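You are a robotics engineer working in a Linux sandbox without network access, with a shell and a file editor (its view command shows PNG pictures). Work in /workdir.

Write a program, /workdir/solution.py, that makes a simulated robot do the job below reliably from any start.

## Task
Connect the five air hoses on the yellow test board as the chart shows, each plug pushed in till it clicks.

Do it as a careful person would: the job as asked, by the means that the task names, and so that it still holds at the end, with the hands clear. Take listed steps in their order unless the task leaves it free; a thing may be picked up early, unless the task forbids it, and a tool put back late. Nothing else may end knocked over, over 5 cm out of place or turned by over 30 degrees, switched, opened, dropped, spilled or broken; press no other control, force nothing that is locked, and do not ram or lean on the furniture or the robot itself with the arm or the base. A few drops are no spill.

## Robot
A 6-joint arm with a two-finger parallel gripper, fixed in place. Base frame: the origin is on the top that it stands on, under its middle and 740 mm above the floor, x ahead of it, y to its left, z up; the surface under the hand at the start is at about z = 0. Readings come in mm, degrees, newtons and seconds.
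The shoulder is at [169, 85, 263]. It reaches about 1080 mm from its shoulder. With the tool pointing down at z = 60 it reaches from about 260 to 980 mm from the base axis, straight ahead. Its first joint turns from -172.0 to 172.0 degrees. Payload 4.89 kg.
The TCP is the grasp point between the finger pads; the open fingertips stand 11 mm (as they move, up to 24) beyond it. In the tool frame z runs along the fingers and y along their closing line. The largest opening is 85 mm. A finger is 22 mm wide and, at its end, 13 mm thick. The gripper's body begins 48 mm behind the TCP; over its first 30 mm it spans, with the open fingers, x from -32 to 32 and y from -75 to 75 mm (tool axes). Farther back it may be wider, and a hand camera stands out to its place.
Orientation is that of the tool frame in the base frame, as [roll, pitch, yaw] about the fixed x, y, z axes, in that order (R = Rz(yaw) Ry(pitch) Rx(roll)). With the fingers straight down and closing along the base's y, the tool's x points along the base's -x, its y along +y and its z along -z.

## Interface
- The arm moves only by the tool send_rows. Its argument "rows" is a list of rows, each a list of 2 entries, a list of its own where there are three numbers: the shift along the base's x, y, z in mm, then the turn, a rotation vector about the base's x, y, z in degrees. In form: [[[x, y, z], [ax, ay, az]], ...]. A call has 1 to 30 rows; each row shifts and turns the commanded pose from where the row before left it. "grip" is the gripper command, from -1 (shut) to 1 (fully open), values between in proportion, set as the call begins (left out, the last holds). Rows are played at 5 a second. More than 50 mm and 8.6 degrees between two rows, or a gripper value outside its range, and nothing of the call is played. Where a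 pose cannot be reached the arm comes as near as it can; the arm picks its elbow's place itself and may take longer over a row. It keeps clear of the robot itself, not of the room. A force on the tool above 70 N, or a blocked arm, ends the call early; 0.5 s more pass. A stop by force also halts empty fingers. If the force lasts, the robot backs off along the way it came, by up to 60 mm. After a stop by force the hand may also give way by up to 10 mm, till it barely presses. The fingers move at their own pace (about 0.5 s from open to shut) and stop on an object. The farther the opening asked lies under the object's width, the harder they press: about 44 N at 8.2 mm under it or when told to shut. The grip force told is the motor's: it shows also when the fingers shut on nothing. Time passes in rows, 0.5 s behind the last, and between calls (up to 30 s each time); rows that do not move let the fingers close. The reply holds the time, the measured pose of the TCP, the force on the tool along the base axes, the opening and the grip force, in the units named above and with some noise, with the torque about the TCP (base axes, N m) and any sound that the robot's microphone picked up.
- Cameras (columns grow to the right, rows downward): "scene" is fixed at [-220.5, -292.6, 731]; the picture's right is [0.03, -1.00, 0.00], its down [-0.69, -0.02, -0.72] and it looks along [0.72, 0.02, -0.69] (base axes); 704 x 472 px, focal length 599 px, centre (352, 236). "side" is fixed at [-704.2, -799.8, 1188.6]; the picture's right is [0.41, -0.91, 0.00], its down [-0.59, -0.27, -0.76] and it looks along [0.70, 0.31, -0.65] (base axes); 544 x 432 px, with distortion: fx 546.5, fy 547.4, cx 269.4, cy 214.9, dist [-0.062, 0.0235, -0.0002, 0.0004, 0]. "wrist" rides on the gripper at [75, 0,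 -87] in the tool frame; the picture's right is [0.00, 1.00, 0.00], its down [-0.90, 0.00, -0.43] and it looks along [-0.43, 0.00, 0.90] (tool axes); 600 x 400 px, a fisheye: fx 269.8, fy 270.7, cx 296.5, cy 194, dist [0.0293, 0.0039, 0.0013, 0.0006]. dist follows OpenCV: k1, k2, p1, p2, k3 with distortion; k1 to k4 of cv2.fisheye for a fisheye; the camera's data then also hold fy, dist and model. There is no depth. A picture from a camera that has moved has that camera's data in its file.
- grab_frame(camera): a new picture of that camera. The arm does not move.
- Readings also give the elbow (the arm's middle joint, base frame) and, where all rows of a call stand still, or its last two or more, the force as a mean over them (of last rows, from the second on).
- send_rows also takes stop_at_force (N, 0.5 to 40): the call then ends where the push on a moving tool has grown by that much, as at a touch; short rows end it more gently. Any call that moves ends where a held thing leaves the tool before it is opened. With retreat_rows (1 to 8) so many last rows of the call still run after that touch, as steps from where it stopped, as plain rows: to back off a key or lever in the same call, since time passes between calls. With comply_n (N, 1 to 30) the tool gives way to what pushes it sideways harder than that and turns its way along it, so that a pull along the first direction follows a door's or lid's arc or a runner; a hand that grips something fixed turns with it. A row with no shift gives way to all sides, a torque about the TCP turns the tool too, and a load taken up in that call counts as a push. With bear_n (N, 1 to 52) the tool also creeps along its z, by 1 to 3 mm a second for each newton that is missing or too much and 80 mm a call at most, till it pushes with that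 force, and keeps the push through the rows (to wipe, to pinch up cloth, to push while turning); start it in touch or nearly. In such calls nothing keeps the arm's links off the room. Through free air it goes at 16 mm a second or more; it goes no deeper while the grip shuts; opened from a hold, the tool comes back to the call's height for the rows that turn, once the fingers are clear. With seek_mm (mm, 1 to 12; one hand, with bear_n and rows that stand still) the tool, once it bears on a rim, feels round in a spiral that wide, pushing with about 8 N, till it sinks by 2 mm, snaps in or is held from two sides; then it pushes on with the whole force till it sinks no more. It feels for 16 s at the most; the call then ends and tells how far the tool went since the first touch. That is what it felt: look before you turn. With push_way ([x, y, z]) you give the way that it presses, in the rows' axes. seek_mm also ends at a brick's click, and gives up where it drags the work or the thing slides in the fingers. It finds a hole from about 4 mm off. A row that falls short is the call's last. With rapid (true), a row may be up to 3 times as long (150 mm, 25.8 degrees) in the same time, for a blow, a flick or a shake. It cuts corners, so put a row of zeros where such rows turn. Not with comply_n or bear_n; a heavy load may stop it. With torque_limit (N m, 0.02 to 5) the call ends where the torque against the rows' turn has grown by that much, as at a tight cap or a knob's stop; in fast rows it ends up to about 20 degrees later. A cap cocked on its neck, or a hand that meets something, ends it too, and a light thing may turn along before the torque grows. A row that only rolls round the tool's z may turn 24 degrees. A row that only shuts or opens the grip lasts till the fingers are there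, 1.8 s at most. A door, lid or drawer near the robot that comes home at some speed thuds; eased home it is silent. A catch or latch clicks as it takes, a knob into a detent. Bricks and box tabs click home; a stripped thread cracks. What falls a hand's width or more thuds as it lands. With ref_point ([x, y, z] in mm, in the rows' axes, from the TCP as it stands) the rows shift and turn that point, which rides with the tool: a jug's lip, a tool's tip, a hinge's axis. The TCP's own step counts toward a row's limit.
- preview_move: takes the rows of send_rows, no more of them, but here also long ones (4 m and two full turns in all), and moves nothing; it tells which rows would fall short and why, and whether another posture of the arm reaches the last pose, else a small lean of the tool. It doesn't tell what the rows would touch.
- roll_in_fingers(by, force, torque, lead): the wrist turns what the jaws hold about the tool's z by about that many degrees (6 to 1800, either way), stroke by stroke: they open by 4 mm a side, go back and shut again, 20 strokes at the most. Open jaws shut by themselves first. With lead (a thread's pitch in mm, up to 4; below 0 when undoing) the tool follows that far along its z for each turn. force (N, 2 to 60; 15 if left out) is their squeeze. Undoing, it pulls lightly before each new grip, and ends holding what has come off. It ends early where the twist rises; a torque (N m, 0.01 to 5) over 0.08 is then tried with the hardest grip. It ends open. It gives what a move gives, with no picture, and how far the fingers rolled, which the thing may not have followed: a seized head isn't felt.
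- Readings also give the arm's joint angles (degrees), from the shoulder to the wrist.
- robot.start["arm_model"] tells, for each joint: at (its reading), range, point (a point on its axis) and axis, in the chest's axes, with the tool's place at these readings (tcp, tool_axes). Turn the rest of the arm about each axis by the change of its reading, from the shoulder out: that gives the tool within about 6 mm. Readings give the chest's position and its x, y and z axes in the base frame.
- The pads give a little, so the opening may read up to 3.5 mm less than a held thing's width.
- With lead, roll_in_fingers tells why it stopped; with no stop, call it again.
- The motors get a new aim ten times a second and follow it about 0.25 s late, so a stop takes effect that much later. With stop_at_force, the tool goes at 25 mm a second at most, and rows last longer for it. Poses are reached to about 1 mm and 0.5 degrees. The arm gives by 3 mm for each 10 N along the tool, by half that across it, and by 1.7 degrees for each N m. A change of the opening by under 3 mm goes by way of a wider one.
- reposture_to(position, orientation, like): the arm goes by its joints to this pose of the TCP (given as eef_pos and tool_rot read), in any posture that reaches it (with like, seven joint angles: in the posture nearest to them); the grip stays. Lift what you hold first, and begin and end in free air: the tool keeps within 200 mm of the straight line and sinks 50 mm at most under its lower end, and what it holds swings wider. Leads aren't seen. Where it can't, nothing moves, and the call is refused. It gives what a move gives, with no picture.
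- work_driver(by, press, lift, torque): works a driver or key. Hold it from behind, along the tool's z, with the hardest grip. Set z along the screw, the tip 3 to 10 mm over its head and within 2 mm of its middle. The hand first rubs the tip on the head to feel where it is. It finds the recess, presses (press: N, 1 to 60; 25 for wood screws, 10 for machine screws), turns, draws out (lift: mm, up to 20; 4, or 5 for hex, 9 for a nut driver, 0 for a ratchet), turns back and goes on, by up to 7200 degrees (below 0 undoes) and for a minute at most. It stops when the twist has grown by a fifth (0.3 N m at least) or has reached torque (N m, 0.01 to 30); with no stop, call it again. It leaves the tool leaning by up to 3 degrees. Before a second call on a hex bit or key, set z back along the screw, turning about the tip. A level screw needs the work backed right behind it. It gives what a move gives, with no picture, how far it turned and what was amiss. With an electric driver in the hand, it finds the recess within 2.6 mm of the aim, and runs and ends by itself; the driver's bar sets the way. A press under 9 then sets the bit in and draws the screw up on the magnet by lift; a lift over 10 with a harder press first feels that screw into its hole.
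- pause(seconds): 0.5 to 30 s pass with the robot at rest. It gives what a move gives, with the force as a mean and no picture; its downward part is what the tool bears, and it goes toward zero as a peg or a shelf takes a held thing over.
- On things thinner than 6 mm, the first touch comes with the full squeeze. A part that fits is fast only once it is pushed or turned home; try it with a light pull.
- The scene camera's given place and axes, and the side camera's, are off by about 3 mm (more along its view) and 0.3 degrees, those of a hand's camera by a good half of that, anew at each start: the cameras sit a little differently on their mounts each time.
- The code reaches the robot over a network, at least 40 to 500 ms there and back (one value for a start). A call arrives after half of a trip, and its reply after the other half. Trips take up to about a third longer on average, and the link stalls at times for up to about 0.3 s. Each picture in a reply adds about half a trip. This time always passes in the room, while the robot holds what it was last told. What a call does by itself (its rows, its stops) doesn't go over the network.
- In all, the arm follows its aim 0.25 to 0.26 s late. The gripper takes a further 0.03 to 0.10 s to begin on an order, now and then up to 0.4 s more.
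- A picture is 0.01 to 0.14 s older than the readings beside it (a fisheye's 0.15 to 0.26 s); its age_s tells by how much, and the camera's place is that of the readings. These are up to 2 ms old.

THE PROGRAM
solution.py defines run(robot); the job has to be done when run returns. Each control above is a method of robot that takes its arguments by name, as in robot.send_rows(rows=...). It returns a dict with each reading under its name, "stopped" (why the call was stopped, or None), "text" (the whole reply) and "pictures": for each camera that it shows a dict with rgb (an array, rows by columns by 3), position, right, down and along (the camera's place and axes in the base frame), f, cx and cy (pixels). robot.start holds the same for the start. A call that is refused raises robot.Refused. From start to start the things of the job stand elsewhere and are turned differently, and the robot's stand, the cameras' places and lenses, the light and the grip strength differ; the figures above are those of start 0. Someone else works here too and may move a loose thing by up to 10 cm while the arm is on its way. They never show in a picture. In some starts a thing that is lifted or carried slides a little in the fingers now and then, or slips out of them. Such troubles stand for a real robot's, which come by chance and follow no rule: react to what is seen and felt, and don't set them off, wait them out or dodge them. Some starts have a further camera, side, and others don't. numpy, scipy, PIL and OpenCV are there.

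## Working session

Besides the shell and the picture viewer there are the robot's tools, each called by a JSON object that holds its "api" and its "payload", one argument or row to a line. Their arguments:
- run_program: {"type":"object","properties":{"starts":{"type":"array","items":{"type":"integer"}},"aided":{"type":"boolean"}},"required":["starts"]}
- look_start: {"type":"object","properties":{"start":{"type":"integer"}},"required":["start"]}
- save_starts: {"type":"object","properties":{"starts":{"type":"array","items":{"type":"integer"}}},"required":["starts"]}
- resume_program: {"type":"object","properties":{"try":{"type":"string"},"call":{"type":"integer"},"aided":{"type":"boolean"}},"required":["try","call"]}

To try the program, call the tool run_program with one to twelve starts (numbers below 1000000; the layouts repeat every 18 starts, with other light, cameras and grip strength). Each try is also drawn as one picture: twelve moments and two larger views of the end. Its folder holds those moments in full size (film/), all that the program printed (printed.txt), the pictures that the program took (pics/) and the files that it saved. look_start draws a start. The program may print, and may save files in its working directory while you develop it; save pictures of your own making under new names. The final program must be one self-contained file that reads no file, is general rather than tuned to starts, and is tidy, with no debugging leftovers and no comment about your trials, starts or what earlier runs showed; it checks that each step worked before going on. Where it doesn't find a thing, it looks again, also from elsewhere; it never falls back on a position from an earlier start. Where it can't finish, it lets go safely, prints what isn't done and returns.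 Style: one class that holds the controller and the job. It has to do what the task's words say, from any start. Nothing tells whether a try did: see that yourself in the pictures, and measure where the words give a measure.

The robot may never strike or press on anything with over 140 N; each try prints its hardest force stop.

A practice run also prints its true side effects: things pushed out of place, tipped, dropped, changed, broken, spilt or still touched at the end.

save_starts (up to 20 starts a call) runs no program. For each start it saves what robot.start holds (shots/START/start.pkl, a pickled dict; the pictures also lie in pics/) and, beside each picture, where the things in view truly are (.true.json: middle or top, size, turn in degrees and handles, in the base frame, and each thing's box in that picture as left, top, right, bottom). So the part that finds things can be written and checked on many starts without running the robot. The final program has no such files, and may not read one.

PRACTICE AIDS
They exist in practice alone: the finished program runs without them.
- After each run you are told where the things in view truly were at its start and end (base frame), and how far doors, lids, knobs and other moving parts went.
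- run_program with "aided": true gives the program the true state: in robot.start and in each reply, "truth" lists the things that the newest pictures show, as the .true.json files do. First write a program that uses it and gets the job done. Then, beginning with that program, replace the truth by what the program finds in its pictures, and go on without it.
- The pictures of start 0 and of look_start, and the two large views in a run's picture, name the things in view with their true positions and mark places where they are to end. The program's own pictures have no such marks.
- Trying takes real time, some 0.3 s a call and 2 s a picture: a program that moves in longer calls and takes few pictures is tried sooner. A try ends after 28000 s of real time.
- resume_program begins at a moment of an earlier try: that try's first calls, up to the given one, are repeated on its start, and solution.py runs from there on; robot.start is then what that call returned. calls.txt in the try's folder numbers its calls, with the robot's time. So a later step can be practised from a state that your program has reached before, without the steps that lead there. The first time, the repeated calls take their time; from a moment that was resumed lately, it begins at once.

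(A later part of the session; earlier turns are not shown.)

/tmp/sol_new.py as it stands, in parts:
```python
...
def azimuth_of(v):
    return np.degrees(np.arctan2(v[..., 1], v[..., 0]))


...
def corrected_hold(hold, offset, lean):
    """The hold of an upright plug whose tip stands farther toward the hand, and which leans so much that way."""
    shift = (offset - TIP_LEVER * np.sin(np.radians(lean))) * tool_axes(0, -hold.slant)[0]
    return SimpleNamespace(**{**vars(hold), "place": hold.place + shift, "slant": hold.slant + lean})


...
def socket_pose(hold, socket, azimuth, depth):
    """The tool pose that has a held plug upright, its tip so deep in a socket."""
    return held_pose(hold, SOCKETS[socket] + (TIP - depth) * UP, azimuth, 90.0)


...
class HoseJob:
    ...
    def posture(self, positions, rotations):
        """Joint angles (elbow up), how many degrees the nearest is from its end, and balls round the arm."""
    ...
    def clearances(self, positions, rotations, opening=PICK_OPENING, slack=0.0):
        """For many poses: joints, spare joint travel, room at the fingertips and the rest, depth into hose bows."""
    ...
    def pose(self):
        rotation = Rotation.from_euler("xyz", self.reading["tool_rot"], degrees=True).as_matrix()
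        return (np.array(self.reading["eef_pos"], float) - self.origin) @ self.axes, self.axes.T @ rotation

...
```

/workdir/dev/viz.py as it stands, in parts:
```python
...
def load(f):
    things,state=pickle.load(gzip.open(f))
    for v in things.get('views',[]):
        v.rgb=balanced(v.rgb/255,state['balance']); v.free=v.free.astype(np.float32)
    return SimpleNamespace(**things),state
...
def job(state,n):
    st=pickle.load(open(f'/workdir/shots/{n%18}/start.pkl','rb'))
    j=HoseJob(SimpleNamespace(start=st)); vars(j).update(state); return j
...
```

{"api": "run_program", "payload": {
  "starts": [57,63,72,73,74,76,81,82,83,86,87,88],
  "aided": true
}}

```text
start 57: the program ran to its end; ended at 792 s after 311 calls; force stops 0; side effects: none; picture: runs/028_start57/film.png
truly, at the start (base frame, mm): green air hose middle [130.0, 473.0, 5.0]; green hose plug middle [143.0, 283.0, 7.0], turned -96.0 degrees; green hose plug middle [105.0, 662.0, 14.0], turned -64.0 degrees; orange air hose middle [276.0, 543.0, 4.0]; orange hose plug middle [278.0, 352.0, 7.0], turned -96.0 degrees; orange hose plug middle [274.0, 734.0, 7.0], turned -94.0 degrees; yellow air hose middle [188.0, 523.0, 7.0]; yellow hose plug middle [186.0, 333.0, 7.0], turned -74.0 degrees; yellow hose plug middle [215.0, 712.0, 7.0], turned 79.0 degrees; red air hose middle [96.0, 571.0, 4.0]; red hose plug middle [85.0, 380.0, 7.0], turned -73.0 degrees; red hose plug middle [104.0, 762.0, 7.0], turned -112.0 degrees; blue air hose middle [187.0, 577.0, 4.0]; blue hose plug middle [221.0, 389.0, 7.0], turned -77.0 degrees; blue hose plug middle [135.0, 761.0, 7.0], turned -81.0 degrees
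truly, at the end (base frame, mm): green air hose middle [-24.0, 293.0, 142.0]; green hose plug middle [29.0, 399.0, 61.0], turned 158.0 degrees; green hose plug middle [-30.0, 195.0, 67.0], turned -12.0 degrees; orange air hose middle [-13.0, 344.0, 152.0]; orange hose plug middle [-29.0, 245.0, 67.0], turned 143.0 degrees; orange hose plug middle [29.0, 439.0, 61.0], turned -22.0 degrees; yellow air hose middle [-8.0, 399.0, 154.0]; yellow hose plug middle [29.0, 480.0, 61.0], turned -57.0 degrees; yellow hose plug middle [-40.0, 330.0, 57.0], turned -1.0 degrees; red air hose middle [-5.0, 582.0, 161.0]; red hose plug middle [-30.0, 650.0, 67.0], turned -171.0 degrees; red hose plug middle [29.0, 520.0, 62.0], turned -20.0 degrees; blue air hose middle [-5.0, 654.0, 154.0]; blue hose plug middle [29.0, 560.0, 61.0], turned 169.0 degrees; blue hose plug middle [-29.0, 755.0, 68.0], turned 17.0 degrees; air plan chart middle [-242.0, 438.0, 133.0], turned 98.0 degrees
[767] MISHAP0 rock LIFT DOWN 14 11.59 ['snap'] None
[792] SEATED 10 True setbacks 0

start 63: the program ran to its end; ended at 1255 s after 438 calls; force stops 0; side effects: none; picture: runs/028_start63/film.png
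truly, at the start (base frame, mm): green air hose middle [466.0, -221.0, 6.0]; green hose plug middle [284.0, -162.0, 16.0], turned 157.0 degrees; green hose plug middle [652.0, -260.0, 7.0], turned 171.0 degrees; orange air hose middle [382.0, -349.0, 7.0]; orange hose plug middle [196.0, -305.0, 7.0], turned -16.0 degrees; orange hose plug middle [570.0, -377.0, 7.0], turned -131.0 degrees; yellow air hose middle [421.0, -318.0, 4.0]; yellow hose plug middle [239.0, -373.0, 7.0], turned -159.0 degrees; yellow hose plug middle [609.0, -289.0, 7.0], turned -160.0 degrees; red air hose middle [583.0, -393.0, -31.0]; red hose plug middle [557.0, -483.0, -177.0], turned -133.0 degrees; red hose plug middle [633.0, -237.0, 11.0], turned -38.0 degrees; blue air hose middle [395.0, -191.0, 4.0]; blue hose plug middle [204.0, -188.0, 7.0], turned -169.0 degrees; blue hose plug middle [586.0, -196.0, 7.0], turned 166.0 degrees; air plan chart middle [535.0, 145.0, 133.0], turned 8.0 degrees
truly, at the end (base frame, mm): green air hose middle [291.0, -72.0, 138.0]; green hose plug middle [195.0, -70.0, 67.0], turned 92.0 degrees; green hose plug middle [399.0, -129.0, 61.0], turned -134.0 degrees; orange air hose middle [338.0, -70.0, 141.0]; orange hose plug middle [245.0, -70.0, 67.0], turned 74.0 degrees; orange hose plug middle [439.0, -129.0, 61.0], turned -113.0 degrees; yellow air hose middle [394.0, -59.0, 134.0]; yellow hose plug middle [330.0, -60.0, 57.0], turned 71.0 degrees; yellow hose plug middle [479.0, -128.0, 61.0], turned -143.0 degrees; red air hose middle [582.0, -96.0, 160.0]; red hose plug middle [650.0, -71.0, 67.0], turned -73.0 degrees; red hose plug middle [520.0, -128.0, 61.0], turned 180.0 degrees; blue air hose middle [655.0, -94.0, 153.0];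 blue hose plug middle [560.0, -129.0, 61.0], turned 121.0 degrees; blue hose plug middle [755.0, -71.0, 67.0], turned -154.0 degrees; air plan chart middle [535.0, 145.0, 133.0], turned 8.0 degrees
[826] MISHAP0 rock SWING B 0 5.0 [] None
[830] MISHAP0 rock SWING B 0 5.25 [] None
[831] MISHAP0 no click SWING B
[857] MISHAP0 rock SWING B 8 4.17 [] None
[861] MISHAP0 rock SWING B 5 4.16 [] None
[863] MISHAP0 no click SWING B
[890] MISHAP0 rock SWING B 10 4.7 [] None
[894] MISHAP0 rock SWING B 7 4.69 [] None
[896] MISHAP0 no click SWING B
[927] MISHAP0 rock SWING B 5 5.77 [] None
[930] MISHAP0 rock SWING B 1 6.0 [] None
[932] MISHAP0 no click SWING B
Setback: the plug did not click into SWING B
[935] MISHAP RuntimeError('the plug did not click into SWING B')
[966] MISHAP0 sweep orange 312.07 327.0 -13.5 1.0 48.0 0.0 0.0
[1154] MISHAP0 free end not at once 0
[1255] SEATED 10 True setbacks 1

start 72: the program ran to its end; ended at 1044 s after 388 calls; force stops 0; side effects: none; picture: runs/028_start72/film.png
truly, at the start (base frame, mm): green air hose middle [437.0, -216.0, 5.0]; green hose plug middle [255.0, -161.0, 16.0], turned 158.0 degrees; green hose plug middle [625.0, -246.0, 7.0], turned 173.0 degrees; orange air hose middle [540.0, -345.0, 4.0]; orange hose plug middle [349.0, -357.0, 7.0], turned 179.0 degrees; orange hose plug middle [730.0, -332.0, 7.0], turned -179.0 degrees; yellow air hose middle [383.0, -312.0, 4.0]; yellow hose plug middle [192.0, -320.0, 7.0], turned 177.0 degrees; yellow hose plug middle [574.0, -309.0, 7.0], turned 176.0 degrees; red air hose middle [507.0, -226.0, 7.0]; red hose plug middle [331.0, -295.0, 7.0], turned 30.0 degrees; red hose plug middle [694.0, -194.0, 7.0], turned -178.0 degrees; blue air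 hose middle [467.0, -329.0, 4.0]; blue hose plug middle [276.0, -327.0, 7.0], turned -176.0 degrees; blue hose plug middle [658.0, -326.0, 7.0], turned 171.0 degrees; air plan chart middle [544.0, 121.0, 133.0], turned -11.0 degrees
truly, at the end (base frame, mm): green air hose middle [295.0, -78.0, 143.0]; green hose plug middle [400.0, -129.0, 61.0], turned 48.0 degrees; green hose plug middle [195.0, -70.0, 67.0], turned -91.0 degrees; orange air hose middle [350.0, -95.0, 154.0]; orange hose plug middle [440.0, -129.0, 61.0], turned 75.0 degrees; orange hose plug middle [245.0, -70.0, 67.0], turned -165.0 degrees; yellow air hose middle [400.0, -93.0, 154.0]; yellow hose plug middle [480.0, -129.0, 61.0], turned -149.0 degrees; yellow hose plug middle [330.0, -60.0, 57.0], turned -101.0 degrees; red air hose middle [585.0, -95.0, 161.0]; red hose plug middle [520.0, -128.0, 61.0], turned -173.0 degrees; red hose plug middle [650.0, -71.0, 67.0], turned -73.0 degrees; blue air hose middle [656.0, -96.0, 154.0]; blue hose plug middle [560.0, -129.0, 61.0], turned 84.0 degrees; blue hose plug middle [755.0, -71.0, 67.0], turned -92.0 degrees; air plan chart middle [544.0, 121.0, 133.0], turned -11.0 degrees
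[440] MISHAP0 free end not at once 0
[451] MISHAP0 replug blue
[535] MISHAP0 sweep blue 341.5 309.0 -11.5 1.0 48.0 40.0 20.0
[569] MISHAP0 free end not at once 0
[579] MISHAP0 replug blue
[1044] SEATED 10 True setbacks 0

start 73: the program ran to its end; ended at 878 s after 337 calls; force stops 0; side effects: none; picture: runs/028_start73/film.png
truly, at the start (base frame, mm): green air hose middle [436.0, -244.0, 4.0]; green hose plug middle [245.0, -237.0, 7.0], turned -179.0 degrees; green hose plug middle [627.0, -252.0, 7.0], turned 175.0 degrees; orange air hose middle [557.0, -361.0, 4.0]; orange hose plug middle [366.0, -364.0, 7.0], turned 175.0 degrees; orange hose plug middle [748.0, -355.0, 7.0], turned -178.0 degrees; yellow air hose middle [471.0, -287.0, 4.0]; yellow hose plug middle [280.0, -289.0, 7.0], turned 174.0 degrees; yellow hose plug middle [662.0, -285.0, 7.0], turned 176.0 degrees; red air hose middle [505.0, -222.0, 4.0]; red hose plug middle [317.0, -187.0, 7.0], turned 170.0 degrees; red hose plug middle [695.0, -232.0, 7.0], turned 176.0 degrees; blue air hose middle [424.0, -328.0, 4.0]; blue hose plug middle [237.0, -360.0, 7.0], turned -149.0 degrees; blue hose plug middle [615.0, -324.0, 7.0], turned 152.0 degrees; air plan chart middle [431.0, 107.0, 133.0], turned 10.0 degrees
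truly, at the end (base frame, mm): green air hose middle [302.0, -93.0, 151.0]; green hose plug middle [400.0, -129.0, 61.0], turned 53.0 degrees; green hose plug middle [195.0, -70.0, 67.0], turned -131.0 degrees; orange air hose middle [348.0, -101.0, 154.0]; orange hose plug middle [440.0, -129.0, 61.0], turned 73.0 degrees; orange hose plug middle [245.0, -71.0, 67.0], turned 164.0 degrees; yellow air hose middle [398.0, -96.0, 154.0]; yellow hose plug middle [480.0, -129.0, 61.0], turned -151.0 degrees; yellow hose plug middle [330.0, -61.0, 57.0], turned -101.0 degrees; red air hose middle [584.0, -97.0, 162.0]; red hose plug middle [650.0, -70.0, 67.0], turned 110.0 degrees; red hose plug middle [520.0, -128.0, 62.0], turned 9.0 degrees; blue air hose middle [656.0, -93.0, 153.0]; blue hose plug middle [755.0, -70.0, 67.0], turned 26.0 degrees; blue hose plug middle [561.0, -129.0, 61.0], turned -61.0 degrees; air plan chart middle [460.0, 104.0, 133.0], turned 10.0 degrees
[455] MISHAP0 sweep orange 336.71 321.0 -13.5 1.0 48.0 0.0 0.0
[775] MISHAP0 free end not at once 0
[852] MISHAP0 rock LIFT DOWN 14 12.31 ['snap'] None
[878] SEATED 10 True setbacks 0

start 74: the program ran to its end; ended at 956 s after 357 calls; force stops 0; side effects: none; picture: runs/028_start74/film.png
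truly, at the start (base frame, mm): green air hose middle [-15.0, 377.0, 38.0]; green hose plug middle [156.0, 406.0, 14.0], turned 36.0 degrees; green hose plug middle [-158.0, 267.0, 10.0], turned 3.0 degrees; orange air hose middle [162.0, 506.0, 5.0]; orange hose plug middle [183.0, 316.0, 7.0], turned -88.0 degrees; orange hose plug middle [127.0, 693.0, 8.0], turned 73.0 degrees; yellow air hose middle [136.0, 375.0, 6.0]; yellow hose plug middle [86.0, 191.0, 7.0], turned -88.0 degrees; yellow hose plug middle [208.0, 552.0, 8.0], turned 63.0 degrees; red air hose middle [129.0, 450.0, 8.0]; red hose plug middle [234.0, 295.0, 8.0], turned 133.0 degrees; red hose plug middle [84.0, 630.0, 7.0], turned -92.0 degrees; blue air hose middle [109.0, 569.0, 7.0]; blue hose plug middle [82.0, 382.0, 14.0], turned -180.0 degrees; blue hose plug middle [173.0, 748.0, 7.0], turned -113.0 degrees; air plan chart middle [-222.0, 431.0, 133.0], turned 74.0 degrees
truly, at the end (base frame, mm): green air hose middle [-15.0, 292.0, 147.0]; green hose plug middle [29.0, 400.0, 61.0], turned -21.0 degrees; green hose plug middle [-30.0, 195.0, 67.0], turned 146.0 degrees; orange air hose middle [1.0, 350.0, 153.0]; orange hose plug middle [29.0, 440.0, 61.0], turned 162.0 degrees; orange hose plug middle [-30.0, 245.0, 67.0], turned -57.0 degrees; yellow air hose middle [5.0, 411.0, 152.0]; yellow hose plug middle [-40.0, 330.0, 57.0], turned 177.0 degrees; yellow hose plug middle [29.0, 480.0, 61.0], turned -110.0 degrees; red air hose middle [0.0, 586.0, 162.0]; red hose plug middle [29.0, 519.0, 61.0], turned 71.0 degrees; red hose plug middle [-30.0, 650.0, 67.0], turned 40.0 degrees; blue air hose middle [-5.0, 654.0, 154.0]; blue hose plug middle [-29.0, 755.0, 68.0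], turned -153.0 degrees; blue hose plug middle [29.0, 560.0, 61.0], turned -14.0 degrees; air plan chart middle [-222.0, 431.0, 133.0], turned 74.0 degrees
Setback: a move ended early (stopped in row 9: the held thing left the tool; the commanded pose is now the measured one)
[152] MISHAP RuntimeError('a move ended early (stopped in row 9: the held thing left the tool; the commanded pose is now the measured
[929] MISHAP0 rock LIFT DOWN 14 11.16 ['snap'] None
[956] SEATED 10 True setbacks 1

start 76: the program ran to its end; ended at 881 s after 330 calls; force stops 0; side effects: none; picture: runs/028_start76/film.png
truly, at the start (base frame, mm): green air hose middle [693.0, -5.0, 8.0]; green hose plug middle [507.0, 41.0, 7.0], turned 72.0 degrees; green hose plug middle [879.0, -46.0, 7.0], turned -101.0 degrees; orange air hose middle [840.0, -86.0, 4.0]; orange hose plug middle [655.0, -135.0, 7.0], turned -173.0 degrees; orange hose plug middle [1026.0, -44.0, 7.0], turned -174.0 degrees; yellow air hose middle [682.0, 15.0, 5.0]; yellow hose plug middle [493.0, -6.0, 7.0], turned 128.0 degrees; yellow hose plug middle [872.0, 18.0, 18.0], turned -131.0 degrees; red air hose middle [895.0, 135.0, 34.0]; red hose plug middle [998.0, 259.0, 12.0], turned -171.0 degrees; red hose plug middle [899.0, -34.0, 7.0], turned -72.0 degrees; blue air hose middle [694.0, -83.0, 6.0]; blue hose plug middle [506.0, -59.0, 7.0], turned -168.0 degrees; blue hose plug middle [873.0, -144.0, 8.0], turned -29.0 degrees; air plan chart middle [812.0, 381.0, 133.0], turned -5.0 degrees
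truly, at the end (base frame, mm): green air hose middle [550.0, 154.0, 153.0]; green hose plug middle [649.0, 121.0, 61.0], turned 129.0 degrees; green hose plug middle [445.0, 180.0, 67.0], turned 151.0 degrees; orange air hose middle [596.0, 150.0, 154.0]; orange hose plug middle [495.0, 180.0, 67.0], turned -11.0 degrees; orange hose plug middle [690.0, 121.0, 61.0], turned -106.0 degrees; yellow air hose middle [657.0, 148.0, 153.0]; yellow hose plug middle [730.0, 121.0, 61.0], turned -34.0 degrees; yellow hose plug middle [580.0, 190.0, 57.0], turned -94.0 degrees; red air hose middle [835.0, 154.0, 161.0]; red hose plug middle [900.0, 180.0, 67.0], turned 106.0 degrees; red hose plug middle [770.0, 121.0, 61.0], turned 155.0 degrees; blue air hose middle [906.0, 153.0, 154.0]; blue hose plug middle [811.0, 121.0, 61.0], turned 122.0 degrees; blue hose plug middle [1005.0, 179.0, 67.0], turned -51.0 degrees; air plan chart middle [808.0, 372.0, 133.0], turned -7.0 degrees
[881] SEATED 10 True setbacks 0

start 81: the program ran to its end; ended at 906 s after 327 calls; force stops 0; side effects: none; picture: runs/028_start81/film.png
truly, at the start (base frame, mm): green air hose middle [466.0, -221.0, 6.0]; green hose plug middle [284.0, -162.0, 16.0], turned 157.0 degrees; green hose plug middle [652.0, -260.0, 7.0], turned 171.0 degrees; orange air hose middle [382.0, -349.0, 7.0]; orange hose plug middle [196.0, -305.0, 7.0], turned -16.0 degrees; orange hose plug middle [570.0, -377.0, 7.0], turned -131.0 degrees; yellow air hose middle [421.0, -318.0, 4.0]; yellow hose plug middle [239.0, -373.0, 7.0], turned -159.0 degrees; yellow hose plug middle [609.0, -289.0, 7.0], turned -160.0 degrees; red air hose middle [583.0, -393.0, -31.0]; red hose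 plug middle [557.0, -483.0, -177.0], turned -133.0 degrees; red hose plug middle [633.0, -237.0, 11.0], turned -38.0 degrees; blue air hose middle [395.0, -191.0, 4.0]; blue hose plug middle [204.0, -188.0, 7.0], turned -169.0 degrees; blue hose plug middle [586.0, -196.0, 7.0], turned 166.0 degrees; air plan chart middle [535.0, 145.0, 133.0], turned 8.0 degrees
truly, at the end (base frame, mm): green air hose middle [290.0, -73.0, 136.0]; green hose plug middle [195.0, -70.0, 67.0], turned 104.0 degrees; green hose plug middle [399.0, -129.0, 61.0], turned -134.0 degrees; orange air hose middle [349.0, -95.0, 154.0]; orange hose plug middle [440.0, -129.0, 61.0], turned 70.0 degrees; orange hose plug middle [245.0, -70.0, 67.0], turned -150.0 degrees; yellow air hose middle [410.0, -95.0, 154.0]; yellow hose plug middle [480.0, -128.0, 61.0], turned 35.0 degrees; yellow hose plug middle [330.0, -61.0, 57.0], turned -107.0 degrees; red air hose middle [582.0, -95.0, 160.0]; red hose plug middle [650.0, -70.0, 67.0], turned -73.0 degrees; red hose plug middle [520.0, -128.0, 61.0], turned 179.0 degrees; blue air hose middle [654.0, -94.0, 153.0]; blue hose plug middle [560.0, -129.0, 61.0], turned 114.0 degrees; blue hose plug middle [755.0, -70.0, 67.0], turned -118.0 degrees; air plan chart middle [535.0, 145.0, 133.0], turned 8.0 degrees
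[809] MISHAP0 free end not at once 0
[906] SEATED 10 True setbacks 0

start 82: the program ran to its end; ended at 881 s after 332 calls; force stops 0; side effects: none; picture: runs/028_start82/film.png
truly, at the start (base frame, mm): green air hose middle [705.0, 12.0, 4.0]; green hose plug middle [514.0, 7.0, 7.0], turned -174.0 degrees; green hose plug middle [896.0, 14.0, 7.0], turned 177.0 degrees; orange air hose middle [858.0, -94.0, 4.0]; orange hose plug middle [672.0, -55.0, 7.0], turned 154.0 degrees; orange hose plug middle [1047.0, -99.0, 7.0], turned -168.0 degrees; yellow air hose middle [761.0, -24.0, 4.0]; yellow hose plug middle [570.0, -19.0, 7.0], turned -173.0 degrees; yellow hose plug middle [952.0, -30.0, 7.0], turned 177.0 degrees; red air hose middle [862.0, -8.0, 6.0]; red hose plug middle [672.0, -32.0, 8.0], turned 10.0 degrees; red hose plug middle [1052.0, 7.0, 7.0], turned 175.0 degrees; blue air hose middle [756.0, -150.0, 4.0]; blue hose plug middle [565.0, -164.0, 7.0], turned -165.0 degrees; blue hose plug middle [946.0, -138.0, 7.0], turned 173.0 degrees
truly, at the end (base frame, mm): green air hose middle [606.0, 100.0, 144.0]; green hose plug middle [700.0, 71.0, 62.0], turned 24.0 degrees; green hose plug middle [495.0, 130.0, 67.0], turned -90.0 degrees; orange air hose middle [639.0, 96.0, 154.0]; orange hose plug middle [545.0, 129.0, 67.0], turned 70.0 degrees; orange hose plug middle [740.0, 70.0, 62.0], turned -89.0 degrees; yellow air hose middle [718.0, 85.0, 135.0]; yellow hose plug middle [780.0, 71.0, 61.0], turned -29.0 degrees; yellow hose plug middle [630.0, 139.0, 57.0], turned -101.0 degrees; red air hose middle [889.0, 118.0, 158.0]; red hose plug middle [950.0, 130.0, 67.0], turned 177.0 degrees;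 red hose plug middle [820.0, 72.0, 61.0], turned -72.0 degrees; blue air hose middle [975.0, 126.0, 119.0]; blue hose plug middle [861.0, 71.0, 61.0], turned 115.0 degrees; blue hose plug middle [1055.0, 130.0, 67.0], turned -119.0 degrees; air plan chart middle [900.0, 286.0, 133.0], turned 3.0 degrees
[152] MISHAP0 sweep red 193.59 213.0 -11.42 1.0 48.0 100.0 0.0
Setback: the orange hose can't be swept to a better spot
[801] MISHAP RuntimeError("the orange hose can't be swept to a better spot")
[881] SEATED 10 True setbacks 1

start 83: the program ran to its end; ended at 927 s after 340 calls; force stops 0; side effects: none; picture: runs/028_start83/film.png
truly, at the start (base frame, mm): green air hose middle [728.0, -37.0, 4.0]; green hose plug middle [537.0, -35.0, 7.0], turned 179.0 degrees; green hose plug middle [919.0, -39.0, 7.0], turned 173.0 degrees; orange air hose middle [785.0, -174.0, 4.0]; orange hose plug middle [594.0, -174.0, 7.0], turned 173.0 degrees; orange hose plug middle [976.0, -172.0, 7.0], turned 176.0 degrees; yellow air hose middle [860.0, -70.0, 4.0]; yellow hose plug middle [671.0, -93.0, 7.0], turned -180.0 degrees; yellow hose plug middle [1050.0, -46.0, 7.0], turned -177.0 degrees; red air hose middle [834.0, 8.0, 4.0]; red hose plug middle [643.0, 6.0, 7.0], turned -166.0 degrees; red hose plug middle [1025.0, 10.0, 7.0], turned 162.0 degrees; blue air hose middle [772.0, -137.0, 4.0]; blue hose plug middle [581.0, -135.0, 7.0], turned -167.0 degrees; blue hose plug middle [963.0, -137.0, 7.0], turned 158.0 degrees
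truly, at the end (base frame, mm): green air hose middle [602.0, 112.0, 149.0]; green hose plug middle [700.0, 71.0, 61.0], turned 42.0 degrees; green hose plug middle [495.0, 130.0, 67.0], turned -120.0 degrees; orange air hose middle [642.0, 103.0, 154.0]; orange hose plug middle [740.0, 70.0, 61.0], turned 84.0 degrees; orange hose plug middle [545.0, 130.0, 67.0], turned -110.0 degrees; yellow air hose middle [708.0, 97.0, 153.0]; yellow hose plug middle [780.0, 71.0, 61.0], turned -28.0 degrees; yellow hose plug middle [630.0, 140.0, 57.0], turned -103.0 degrees; red air hose middle [906.0, 136.0, 132.0]; red hose plug middle [950.0, 130.0, 67.0], turned 123.0 degrees; red hose plug middle [821.0, 71.0, 61.0], turned -72.0 degrees; blue air hose middle [966.0, 123.0, 143.0]; blue hose plug middle [861.0, 71.0, 62.0], turned 117.0 degrees; blue hose plug middle [1055.0, 130.0, 67.0], turned -91.0 degrees; air plan chart middle [839.0, 322.0, 133.0], turned 0.0 degrees
Setback: the orange hose can't be swept to a better spot
[810] MISHAP RuntimeError("the orange hose can't be swept to a better spot")
Setback: the orange hose can't be swept to a better spot
[831] MISHAP RuntimeError("the orange hose can't be swept to a better spot")
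[845] MISHAP0 free end not at once 2
[927] SEATED 10 True setbacks 2

start 86: the program ran to its end; ended at 905 s after 336 calls; force stops 0; side effects: none; picture: runs/028_start86/film.png
truly, at the start (base frame, mm): green air hose middle [64.0, 340.0, 34.0]; green hose plug middle [102.0, 160.0, 7.0], turned 89.0 degrees; green hose plug middle [-33.0, 495.0, 50.0], turned -166.0 degrees; orange air hose middle [210.0, 549.0, 4.0]; orange hose plug middle [245.0, 361.0, 7.0], turned -84.0 degrees; orange hose plug middle [176.0, 737.0, 7.0], turned -77.0 degrees; yellow air hose middle [126.0, 430.0, 18.0]; yellow hose plug middle [-44.0, 363.0, 40.0], turned -84.0 degrees; yellow hose plug middle [263.0, 555.0, 8.0], turned 138.0 degrees; red air hose middle [162.0, 417.0, 11.0]; red hose plug middle [230.0, 239.0, 7.0], turned 111.0 degrees; red hose plug middle [94.0, 596.0, 7.0], turned 110.0 degrees; blue air hose middle [205.0, 353.0, 5.0]; blue hose plug middle [184.0, 163.0, 7.0], turned -86.0 degrees; blue hose plug middle [227.0, 543.0, 7.0], turned 82.0 degrees; air plan chart middle [-195.0, 421.0, 133.0], turned 95.0 degrees
truly, at the end (base frame, mm): green air hose middle [-6.0, 305.0, 152.0]; green hose plug middle [-30.0, 195.0, 67.0], turned 115.0 degrees; green hose plug middle [29.0, 400.0, 61.0], turned -22.0 degrees; orange air hose middle [6.0, 349.0, 153.0]; orange hose plug middle [29.0, 440.0, 61.0], turned 166.0 degrees; orange hose plug middle [-30.0, 245.0, 67.0], turned -92.0 degrees; yellow air hose middle [5.0, 415.0, 151.0]; yellow hose plug middle [-40.0, 330.0, 57.0], turned 89.0 degrees; yellow hose plug middle [28.0, 480.0, 62.0], turned -23.0 degrees; red air hose middle [1.0, 584.0, 162.0]; red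 hose plug middle [29.0, 520.0, 62.0], turned 69.0 degrees; red hose plug middle [-30.0, 650.0, 67.0], turned 41.0 degrees; blue air hose middle [-4.0, 655.0, 154.0]; blue hose plug middle [29.0, 560.0, 61.0], turned 170.0 degrees; blue hose plug middle [-29.0, 755.0, 68.0], turned 23.0 degrees; air plan chart middle [-195.0, 421.0, 133.0], turned 95.0 degrees
[338] MISHAP0 rock valve 3 6 11.24 ['snap'] None
[905] SEATED 10 True setbacks 0

start 87: the program ran to its end; ended at 1121 s after 369 calls; force stops 0; side effects: none; picture: runs/028_start87/film.png
truly, at the start (base frame, mm): green air hose middle [147.0, 353.0, 12.0]; green hose plug middle [147.0, 162.0, 7.0], turned 87.0 degrees; green hose plug middle [135.0, 543.0, 8.0], turned 96.0 degrees; orange air hose middle [210.0, 561.0, 4.0]; orange hose plug middle [202.0, 370.0, 7.0], turned -99.0 degrees; orange hose plug middle [212.0, 752.0, 7.0], turned -93.0 degrees; yellow air hose middle [128.0, 363.0, 4.0]; yellow hose plug middle [180.0, 179.0, 7.0], turned -73.0 degrees; yellow hose plug middle [85.0, 549.0, 7.0], turned -84.0 degrees; red air hose middle [67.0, 395.0, 34.0]; red hose plug middle [-88.0, 296.0, 35.0], turned 14.0 degrees; red hose plug middle [191.0, 531.0, 7.0], turned 13.0 degrees; blue air hose middle [253.0, 427.0, 4.0]; blue hose plug middle [262.0, 236.0, 7.0], turned -74.0 degrees; blue hose plug middle [244.0, 617.0, 7.0], turned -109.0 degrees
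truly, at the end (base frame, mm): green air hose middle [-20.0, 298.0, 148.0]; green hose plug middle [-30.0, 195.0, 67.0], turned 153.0 degrees; green hose plug middle [29.0, 399.0, 62.0], turned -23.0 degrees; orange air hose middle [-2.0, 348.0, 154.0]; orange hose plug middle [-29.0, 245.0, 67.0], turned 89.0 degrees; orange hose plug middle [29.0, 440.0, 61.0], turned -17.0 degrees; yellow air hose middle [0.0, 408.0, 154.0]; yellow hose plug middle [28.0, 480.0, 61.0], turned 62.0 degrees; yellow hose plug middle [-39.0, 330.0, 57.0], turned -2.0 degrees; red air hose middle [1.0, 586.0, 162.0]; red hose plug middle [-30.0, 650.0, 67.0], turned -110.0 degrees; red hose plug middle [29.0, 520.0, 62.0], turned -111.0 degrees; blue air hose middle [-6.0, 653.0, 153.0]; blue hose plug middle [-29.0, 755.0, 67.0], turned -155.0 degrees; blue hose plug middle [29.0, 560.0, 61.0], turned -10.0 degrees; air plan chart middle [-210.0, 414.0, 133.0], turned 99.0 degrees
Setback: the fingers did not get the green plug
[82] MISHAP RuntimeError('the fingers did not get the green plug')
[814] MISHAP0 free end not at once 2
[1120] SEATED 10 True setbacks 1

start 88: the program ran to its end; ended at 1311 s after 572 calls; force stops 0; side effects: none; picture: runs/028_start88/film.png
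truly, at the start (base frame, mm): green air hose middle [819.0, -71.0, 10.0]; green hose plug middle [629.0, -53.0, 8.0], turned -2.0 degrees; green hose plug middle [1009.0, -94.0, 8.0], turned -7.0 degrees; orange air hose middle [849.0, -130.0, 8.0]; orange hose plug middle [670.0, -198.0, 7.0], turned 106.0 degrees; orange hose plug middle [1021.0, -48.0, 7.0], turned -59.0 degrees; yellow air hose middle [691.0, -50.0, 5.0]; yellow hose plug middle [509.0, 6.0, 7.0], turned 177.0 degrees; yellow hose plug middle [870.0, -115.0, 17.0], turned 111.0 degrees; red air hose middle [720.0, -14.0, 6.0]; red hose plug middle [530.0, -33.0, 8.0], turned 6.0 degrees; red hose plug middle [911.0, 7.0, 7.0], turned -179.0 degrees; blue air hose middle [829.0, -119.0, 4.0]; blue hose plug middle [639.0, -98.0, 7.0], turned -171.0 degrees; blue hose plug middle [1018.0, -146.0, 7.0], turned 151.0 degrees; air plan chart middle [811.0, 332.0, 133.0], turned 2.0 degrees
truly, at the end (base frame, mm): green air hose middle [603.0, 108.0, 146.0]; green hose plug middle [495.0, 130.0, 67.0], turned 90.0 degrees; green hose plug middle [700.0, 71.0, 62.0], turned -143.0 degrees; orange air hose middle [641.0, 97.0, 154.0]; orange hose plug middle [740.0, 71.0, 61.0], turned 177.0 degrees; orange hose plug middle [545.0, 130.0, 67.0], turned 158.0 degrees; yellow air hose middle [725.0, 83.0, 133.0]; yellow hose plug middle [630.0, 139.0, 59.0], turned 73.0 degrees; yellow hose plug middle [780.0, 71.0, 61.0], turned 170.0 degrees; red air hose middle [885.0, 100.0, 162.0]; red hose plug middle [820.0, 71.0, 62.0], turned -20.0 degrees; red hose plug middle [950.0, 129.0, 68.0], turned -86.0 degrees; blue air hose middle [957.0, 105.0, 154.0]; blue hose plug middle [860.0, 71.0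, 61.0], turned 112.0 degrees; blue hose plug middle [1055.0, 130.0, 67.0], turned -27.0 degrees; air plan chart middle [811.0, 332.0, 133.0], turned 2.0 degrees
return self.inspect() and len(self.seated) == len(SOCKETS)
           ~~~~~~~~~~~~^^
  File "solution.py", line 1732, in inspect
    play = 1.3 if self.doubt else 1.6 if self.seated_stance(socket)[0] < 40 else 2.8
                                         ~~~~~~~~~~~~~~~~~~^^^^^^^^
  File "solution.py", line 1144, in seated_stance
    trailing = azimuth_of(self.bows[colour][10] - SOCKETS[socket])
                          ~~~~~~~~~^^^^^^^^
KeyError: 'blue'
Setback: 'blue'
[1264] MISHAP0 KeyError('blue')
Traceback (most recent call last):
  File "solution.py", line 1792, in attempt
    return action()
  File "solution.py", line 1782, in step
    return self.inspect() and len(self.seated) == len(SOCKETS)
           ~~~~~~~~~~~~^^
  File "solution.py", line 1732, in inspect
    play = 1.3 if self.doubt else 1.6 if self.seated_stance(socket)[0] < 40 else 2.8
                                         ~~~~~~~~~~~~~~~~~~^^^^^^^^
  File "solution.py", line 1144, in seated_stance
    trailing = azimuth_of(self.bows[colour][10] - SOCKETS[socket])
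                          ~~~~~~~~~^^^^^^^^
KeyError: 'blue'
Setback: 'blue'
[1284] MISHAP0 KeyError('blue')
Traceback (most recent call last):
  File "solution.py", line 1792, in attempt
    return action()
  File "solution.py", line 1782, in step
    return self.inspect() and len(self.seated) == len(SOCKETS)
           ~~~~~~~~~~~~^^
  File "solution.py", line 1732, in inspect
    play = 1.3 if self.doubt else 1.6 if self.seated_stance(socket)[0] < 40 else 2.8
                                         ~~~~~~~~~~~~~~~~~~^^^^^^^^
  File "solution.py", line 1144, in seated_stance
    trailing = azimuth_of(self.bows[colour][10] - SOCKETS[socket])
                          ~~~~~~~~~^^^^^^^^
KeyError: 'blue'
Setback: 'blue'
[1304] MISHAP0 KeyError('blue')
Traceback (most recent call last):
  File "solution.py", line 1792, in attempt
    return action()
  File "solution.py", line 1782, in step
    return self.inspect() and len(self.seated) == len(SOCKETS)
           ~~~~~~~~~~~~^^
  File "solution.py", line 1732, in inspect
    play = 1.3 if self.doubt else 1.6 if self.seated_stance(socket)[0] < 40 else 2.8
                                         ~~~~~~~~~~~~~~~~~~^^^^^^^^
  File "solution.py", line 1144, in seated_stance
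    trailing = azimuth_of(self.bows[colour][10] - SOCKETS[socket])
                          ~~~~~~~~~^^^^^^^^
KeyError: 'blue'
Not done: the last check that all plugs are home.
[1310] SEATED 10 None setbacks 20
```

```bash
cd /workdir/runs; grep -v "^\[[0-9]*\]  plug" 028_start88/log.txt | cut -c1-220 | awk -F'[][]' '$2>560 && $2<1000' | head -90
```

```text
[566] feel 1 True 2.75
[566] lean 4.5 1.0 46.77
[570] push True 1.23 [-0.02, 0.45] [-1.7, -1.5, 0.2] []
[576] seek  it sank and bears again, or is h 11.55 [-0.34, -0.56] ['snap']
[578] press True 11.44 [-1.1, 0.4, 1.0] ['snap']
[592] grasps orange[242, -120, 7]=2 orange[-108, -268, 7]=68b blue[237, -217, 7]=7 blue[-138, -169, 7]=2
[592] moves   o242=-46 o242a=-23 b237=-9 o-108=20 b237a=24 o-108a=43 o>b
[592] CHOSE orange  
[615] grasp 6.98 {}
[623] hold 13.9 23.2 [-4.81, 0.0, 22.63] 48.8
[623] landing 63.44 SWING B 315.0 17.16
[623] steer 73.4 [30, 30, 30, 45, 60, 75, 90, 105, 120, 135, 135, 150, 150, 150, 165, 195, 210, 225, 240, 250] 56.95
[659] feel 1 True 0.09
[659] lean 0.15 1.0 48.95
[664] push True 1.11 [-0.54, -0.14] [-3.1, -1.3, 1.8] []
[667] seek  it sank and bears again, or is h 11.28 [-1.05, -0.77] ['snap']
[669] press True 11.3 [0.2, 0.7, 1.3] ['snap']
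[678] landed [0.5, 11.19, 18.0] 334.38 260.41
[687] dear 32.93 32.68 {'yellow': 1}
[687] MISHAP RuntimeError("the orange hose can't be swept to a better spot")
[700] landed [-4.5, 2.18, 18.0] 334.39 260.0
[713] grasp 34.75 {'yellow': 7}
[720] hold 20.0 22.4 [-4.79, -0.0, 22.7] 49.35
[720] steer 11.64 [285, 286, 287, 288, 289, 280, 271, 272, 270] 10.0
[738] feel 1 True 6.83
[738] lean 11.17 1.0 60.53
[742] push True -1.27 [-0.42, 0.06] [-0.8, 2.7, -0.8] []
[751] seek  it sank and bears again, or is h 9.76 [-1.27, -3.36] ['snap']
[754] press True 9.8 [0.2, 0.1, 0.4] ['snap']
[768] grasps blue[238, -217, 7]=7 blue[-139, -165, 7]=2
[768] moves   b-139=-56 b238=-52 b-139a=-23 b238a=-19
[768] CHOSE blue  
[786] grasp 3.89 {}
[794] hold 13.8 22.5 [-3.82, 0.0, 21.34] 42.3
[794] landing 66.94 valve 5 205.0 -11.81
[794] steer 48.37 [180, 180, 180, 180, 180, 180, 180, 180, 195, 210, 240, 300, 310, 310, 310, 310, 295, 295, 295, 290] 26.38
[834] feel 1 True 0.54
[834] lean 0.89 1.0 43.19
[838] push True 3.5 [0.05, -0.07] [-0.7, 0.6, -1.1] []
[843] seek  it sank and bears again, or is h 11.23 [0.34, -0.75] ['snap']
[845] press True 11.2 [-1.0, 0.7, 2.0] ['snap']
[854] landed [12.6, 5.89, 18.0] 192.54 251.41
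[867] grasp 16.85 {}
[874] hold 18.5 22.9 [0.51, 0.0, 20.43] 48.73
[874] steer 43.26 [203, 214, 224, 225, 225, 226, 236, 236, 240] 12.88
[897] feel 1 True -1.65
[897] lean -2.71 1.0 46.02
[901] push True -0.21 [-0.3, 0.52] [-0.9, 2.4, -0.3] []
[905] seek  it sank and bears again, or is h 6.43 [-1.38, -0.71] []
[909] MISHAP0 rock LIFT DOWN 13 11.73 ['snap'] None
[912] press False 11.86 [-2.9, 2.5, 30.5] ['snap']
[914] eased 11.88 [0.6, 2.2, 21.5]
[918] MISHAP RuntimeError('a move ended early (the arm fell short)')
[938] inspect valve 4 [[-0.0, 0.9], [-0.1, 0.9], [0.4, 0.9]]
[938] inspect LIFT UP [[0.1, 0.9], [0.0, 0.9]]
[938] inspect valve 3 [[0.4, 0.9], [0.2, 0.9], [0.1, 0.9]]
[938] inspect VACUUM [[1.6, 0.9], [1.1, 0.9]]
[938] inspect valve 1 [[0.4, 0.9], [0.1, 1.0], [0.4, 0.9], [0.4, 0.9]]
[938] inspect SWING A [[-0.2, 0.9], [-0.7, 0.9]]
[938] inspect SWING B [[-0.3, 0.9], [-0.1, 0.8]]
[938] inspect valve 2 [[-0.3, 0.8], [-0.3, 0.9], [-0.2, 0.9]]
[938] inspect valve 5 [[0.4, 0.9], [0.1, 0.9], [0.0, 0.9], [-0.3, 0.9]]
[938] MISHAP0 KeyError('blue')
[959] inspect valve 4 [[0.3, 0.9], [0.3, 0.9], [0.7, 0.9]]
[959] inspect LIFT UP [[0.5, 0.9], [-0.3, 0.9]]
[959] inspect valve 3 [[0.3, 0.9], [0.1, 0.9], [0.0, 0.9]]
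[959] inspect VACUUM [[1.4, 0.9], [0.9, 0.9]]
[959] inspect valve 1 [[0.2, 0.9], [0.0, 1.0], [0.6, 0.9], [0.5, 0.9]]
[959] inspect SWING A [[-0.4, 0.9], [-0.7, 0.9]]
[959] inspect SWING B [[-0.1, 0.9], [-0.4, 0.8]]
[959] inspect valve 2 [[-0.1, 0.8], [0.1, 0.8], [0.2, 0.9], [-0.1, 0.9]]
[959] inspect valve 5 [[0.3, 0.9], [0.5, 0.9], [0.0, 0.9], [-0.5, 0.9]]
[959] MISHAP0 KeyError('blue')
[979] inspect valve 4 [[0.1, 0.9], [0.3, 0.9], [0.5, 0.9]]
[979] inspect LIFT UP [[0.2, 0.9], [-0.1, 0.9]]
[979] inspect valve 3 [[0.1, 0.9], [-0.3, 0.9], [0.2, 0.9]]
[979] inspect VACUUM [[1.4, 0.9], [1.0, 0.9]]
[979] inspect valve 1 [[0.1, 0.9], [0.2, 0.9], [0.6, 0.9], [0.4, 0.9]]
[979] inspect SWING A [[-0.3, 0.9], [-0.7, 0.9]]
[979] inspect SWING B [[-0.4, 0.9], [-0.3, 0.8]]
[979] inspect valve 2 [[-0.1, 0.9], [-0.4, 0.8], [-0.4, 0.8], [-0.2, 0.9]]
[979] inspect valve 5 [[0.3, 0.9], [0.2, 0.9], [0.4, 0.9], [-0.2, 1.0]]
[979] MISHAP0 KeyError('blue')
[999] inspect valve 4 [[0.2, 0.9], [0.3, 0.9], [0.6, 0.9]]
[999] inspect LIFT UP [[0.2, 0.9], [-0.3, 0.9]]
[999] inspect valve 3 [[0.2, 0.9], [0.0, 0.9], [-0.3, 0.9]]
[999] inspect VACUUM [[1.2, 0.9], [0.8, 0.9]]
[999] inspect valve 1 [[0.1, 0.9], [0.2, 1.0], [0.7, 0.9], [0.5, 0.9]]
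[999] inspect SWING A [[-0.5, 0.9], [-0.7, 0.9]]
[999] inspect SWING B [[-0.5, 0.9], [-0.4, 0.8]]
```

```bash
cd /workdir/runs; ls 028_start88 | head -80 | tr '\n' ' '; echo; awk '{print}' 028_start88/calls.txt | grep -nE " (90[0-9]|91[0-9]|92[0-5])(\.[0-9])? ?s" | cut -c1-330 | head -30; head -3 028_start88/calls.txt | cut -c1-300
```

```text
calls.txt film film.png k0037_survey.pkl k0073_take.pkl k0105_hold.pkl k0136_landed.pkl k0149_take.pkl k0168_hold.pkl k0217_survey.pkl k0243_take.pkl k0281_hold.pkl k0312_landed.pkl k0325_take.pkl k0335_take.pkl k0355_hold.pkl k0401_survey.pkl k0427_take.pkl k0465_hold.pkl k0503_landed.pkl k0533_take.pkl k0555_hold.pkl k0592_survey.pkl k0615_take.pkl k0650_hold.pkl k0678_landed.pkl k0687_dear.pkl k0700_landed.pkl k0713_take.pkl k0727_hold.pkl k0768_survey.pkl k0786_take.pkl k0824_hold.pkl k0854_landed.pkl k0867_take.pkl k0888_hold.pkl k0938_inspect.pkl k0959_inspect.pkl k0979_inspect.pkl k0999_inspect.pkl k1019_inspect.pkl k1039_inspect.pkl k1060_inspect.pkl k1080_inspect.pkl k1101_inspect.pkl k1121_inspect.pkl k1141_inspect.pkl k1162_inspect.pkl k1182_inspect.pkl k1203_inspect.pkl k1223_inspect.pkl k1243_inspect.pkl k1264_inspect.pkl k1284_inspect.pkl k1304_inspect.pkl log.txt pics printed.txt solution.py 
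316:316 901.3 s send_rows
317:317 905.4 s send_rows
318:318 909.3 s send_rows
319:319 912.3 s send_rows
320:320 913.9 s send_rows
321:321 916.3 s send_rows
322:322 918.3 s send_rows
323:323 918.5 s grab_frame
324:324 919.9 s send_rows
325:325 921.2 s send_rows
326:326 923.2 s send_rows
1 1.1 s send_rows
2 5.1 s send_rows
3 5.4 s grab_frame
```

```bash
cd /workdir/runs; grep -B12 -A3 "fell short" 026_start56/log.txt | cut -c1-200; grep -l "fell short" */log.txt
```

```text
[272] CHOSE yellow  
[297]  plug [71.2, -176.8, 8.7] [331.0, -0.0, 3.0] [0.18, 0.16, 0.17] 0.64 1.0 true off [0.1, 0.6, -1.8, 3.3, -3.5]
[297] grasp 23.4 {'green': 17}
[304] hold 14.5 28.5 [-5.7, 0.0, 22.95] 48.8
[304] landing 20.76 valve 3 305.0 14.0
[304] steer 90.26 [315, 315, 300, 300, 300, 300, 285, 240, 225, 195, 180, 165, 140, 140, 140, 140, 140, 155, 155, 160] 18.51
[331]  plug [-0.2, -1.5, 93.5] [160.0, 90.0, 0.0] [14.0] 7.5 0.8 true off [7.0, 0.3, 0.9, 1.0, 2.8]
[341] feel 1 True 2.77
[341] lean 4.53 1.0 53.33
[346] push True 1.18 [-0.21, 0.12] [0.1, 0.0, -0.2] []
[349] seek  it sank and bears again, or is h 11.69 [-0.94, 0.24] ['snap']
[352] press True 11.66 [1.5, -0.3, 1.1] ['snap']
[355] MISHAP RuntimeError('a move ended early (the arm fell short)')
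[359] MISHAP RuntimeError('a move ended early (the arm fell short)')
[366] landed [-4.92, -21.31, 18.0] 314.99 275.95
[378]  plug [192.8, -192.9, 18.0] [302.0, 48.0, -6.0] [0.15, 0.17, 0.11] 0.58 1.0 true off [-0.0, 0.8, 1.1, 0.5, 1.2]
[378] grasp 9.97 {'green': 4}
018_start0/log.txt
020_start0/log.txt
020_start11/log.txt
021_start14/log.txt
025_start28/log.txt
026_start56/log.txt
028_start88/log.txt
```

```bash
cd /workdir/dev; cat > o47.py <<'E'
from viz import *
for f,n,sock,off,lean in (('028_start88/k0888_hold.pkl',88,'LIFT DOWN',-1.65,-2.71),):
    T,s=load('../runs/'+f); j=job(s,n)
    az=azimuth_of(j.pose[1][:,0]); h=corrected_hold(j.hold,off,lean)
    p,r=socket_pose(h,sock,az,12)
    print(az,j.origin,azimuth_of(j.axes[:,0]),j.reading['joint angles'],j.posture(j.pose[0][None],j.pose[1][None])[0])
    P=p-np.outer(np.arange(0,61,10),r[:,2])
    room=j.clearances(P,np.stack([r]*len(P)))
    print(P@j.axes.T+j.origin); print(room.joints); print(room.spare,room.tips,room.body)
    print(j.arm)
E
python3 o47.py; ls ../runs/028_start88/pics | sed -n 1,200p | tr '\n' ' ' | cut -c1-1500; ls ../runs/028_start88/film
```

```text
-119.85707186197413 [780.28  70.59   0.31] -0.042928138025858424 [-11.2, 78.4, 0.0, 28.2, 127.5, 44.6, -62.2] [[-11.16  78.38  28.19 127.49  44.61 -62.21]]
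[[1047.85  116.38   83.89]
 [1044.26  110.14   90.84]
 [1040.68  103.9    97.78]
 [1037.09   97.67  104.72]
 [1033.5    91.43  111.67]
 [1029.92   85.19  118.61]
 [1026.33   78.95  125.56]]
[[-10.75  81.33  24.54 124.65  47.17 -63.43]
 [-11.19  79.61  27.02 125.02  47.03 -64.  ]
 [-11.63  78.02  29.23 125.25  46.89 -64.57]
 [-12.07  76.52  31.23 125.35  46.76 -65.15]
 [-12.52  75.1   33.05 125.35  46.63 -65.74]
 [-12.97  73.74  34.73 125.26  46.49 -66.33]
 [-13.42  72.44  36.27 125.09  46.36 -66.93]]
[10.54 13.02 15.23 17.23 19.05 20.73 22.27] [ 5.48  9.43 14.97 21.62 28.57 35.51 42.46] [ 7.75 14.69 21.63 28.58 35.52 41.28 43.66]
namespace(pivot=array([ 59.8,   0.1, 263. ]), side=np.float64(133.98601), upper=np.float64(425.07561628173016), fore=np.float64(391.9924105370329), wrist=np.float64(99.91285999999995), tool=np.float64(242.09508000000005), ranges=array([[-170.,  170.],
       [ -95.,  112.],
       [   2.,  164.],
       [ -66.,  273.],
       [-170.,  170.],
       [-175.,  175.]]))
000_scene.json 000_scene.png 000_side.json 000_side.png 000_wrist.json 000_wrist.png 004_wrist.json 004_wrist.png 006_wrist.json 006_wrist.png 009_wrist.json 009_wrist.png 011_wrist.json 011_wrist.png 014_wrist.json 014_wrist.png 016_wrist.json 016_wrist.png 019_wrist.json 019_wrist.png 021_wrist.json 021_wrist.png 023_wrist.json 023_wrist.png 026_wrist.json 026_wrist.png 029_wrist.json 029_wrist.png 031_wrist.json 031_wrist.png 034_wrist.json 034_wrist.png 046_scene.json 046_scene.png 047_wrist.json 047_wrist.png 062_wrist.json 062_wrist.png 064_wrist.json 064_wrist.png 067_wrist.json 067_wrist.png 069_wrist.json 069_wrist.png 078_wrist.json 078_wrist.png 093_scene.json 093_scene.png 095_wrist.json 095_wrist.png 097_wrist.json 097_wrist.png 099_wrist.json 099_wrist.png 101_wrist.json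 101_wrist.png 104_wrist.json 104_wrist.png 106_wrist.json 106_wrist.png 108_wrist.json 108_wrist.png 118_scene.json 118_scene.png 119_wrist.json 119_wrist.png 131_wrist.json 131_wrist.png 134_wrist.json 134_wrist.png 136_wrist.json 136_wrist.png 138_wrist.json 138_wrist.png 140_wrist.json 140_wrist.png 142_wrist.json 142_wrist.png 145_wrist.json 145_wrist.png 153_wrist.json 153_wrist.png 166_scene.json 166_scene.png 168_wrist.json 168_wrist.png 170_wrist.json 170_wrist.png 172_wrist.json 172_wrist.png 174_wrist.json 174_wrist.png 177_wrist.json 177_wrist.png 179_wrist.json 179_wrist.png 181_wrist.json 181_wrist.png 190_scene.json 190_scene.png 191_wrist.json 191_wrist.png 204_wrist.json 204_wris
00_0s.png
01_79s.png
02_177s.png
03_300s.png
04_466s.png
05_650s.png
06_914s.png
07_981s.png
08_1062s.png
09_1144s.png
10_1266s.png
11_1311s.png
```

```bash
cd /workdir/runs; grep -v "^\[[0-9]*\]  plug" 028_start88/log.txt | cut -c1-220 | awk -F'[][]' '$2>200 && $2<400' | head -60; echo; grep -h " press \| eased " 02[4-8]*/log.txt | awk '{print}' | grep -B1 eased | cut -c1-120 | head -70
```

```text
[202] press True 13.58 [-1.5, -0.4, 3.5] ['snap']
[217] grasps yellow[89, -185, 17]=33ob green[-149, -124, 7]=27y green[228, -165, 7]=8 orange[-108, -267, 7]=68b orange[241, -119, 7]=2 blue[-138, -169, 7]=2 blue[237, -217, 7]=7
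[217] moves   y89=16 g228a=20 b237=29 g-149a=40 y89a=49 b237a=62 g>y g>o o>b
[217] CHOSE yellow  
[243] grasp 23.87 {'orange': 18}
[251] hold 14.4 22.6 [-5.67, 0.0, 23.39] 48.81
[251] landing 20.54 valve 3 305.0 14.0
[251] steer 55.31 [315, 315, 315, 300, 285, 255, 225, 195, 180, 180, 180, 165, 140, 140, 140, 140, 140, 155, 170, 175] 20.7
[291] feel 1 True 0.19
[291] lean 0.3 1.0 49.12
[295] push True 0.44 [-0.25, 0.62] [2.8, 0.8, -0.1] []
[300] seek  it sank and bears again, or is h 11.5 [-0.37, 0.74] ['snap']
[302] press True 11.45 [0.7, -0.1, 1.1] ['snap']
[312] landed [-41.45, -31.96, 18.0] 307.61 259.81
[335] grasp 18.32 {'blue': 24}
[343] hold 14.1 23.0 [-0.98, -0.0, 21.6] 48.92
[343] steer 19.15 [292, 295, 298, 291, 284, 277, 270, 262, 260] 10.8
[366] feel 1 True 3.53
[366] lean 5.78 1.0 54.71
[370] push True 2.34 [-0.13, 0.01] [-1.9, 1.0, 0.8] []
[377] seek  it sank and bears again, or is h 7.1 [-0.53, -0.38] []
[381] MISHAP0 rock VACUUM 14 8.64 [] None
[385] MISHAP0 rock VACUUM 14 11.43 [] None
[386] press True 11.5 [-0.4, -0.1, 0.3] ['snap']

[716] press False 18.69 [-6.6, 1.8, 20.7] ['snap']
[717] eased 18.62 [-2.2, 3.7, 8.6]
--
[1176] press True 8.33 [0.6, -4.8, 6.6] []
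[1176] eased 8.36 [2.1, -7.7, 5.4]
--
[909] press False 16.11 [-4.5, -0.2, 25.5] ['snap']
[910] eased 16.1 [-4.6, 7.3, 14.1]
--
[912] press False 11.86 [-2.9, 2.5, 30.5] ['snap']
[914] eased 11.88 [0.6, 2.2, 21.5]
```

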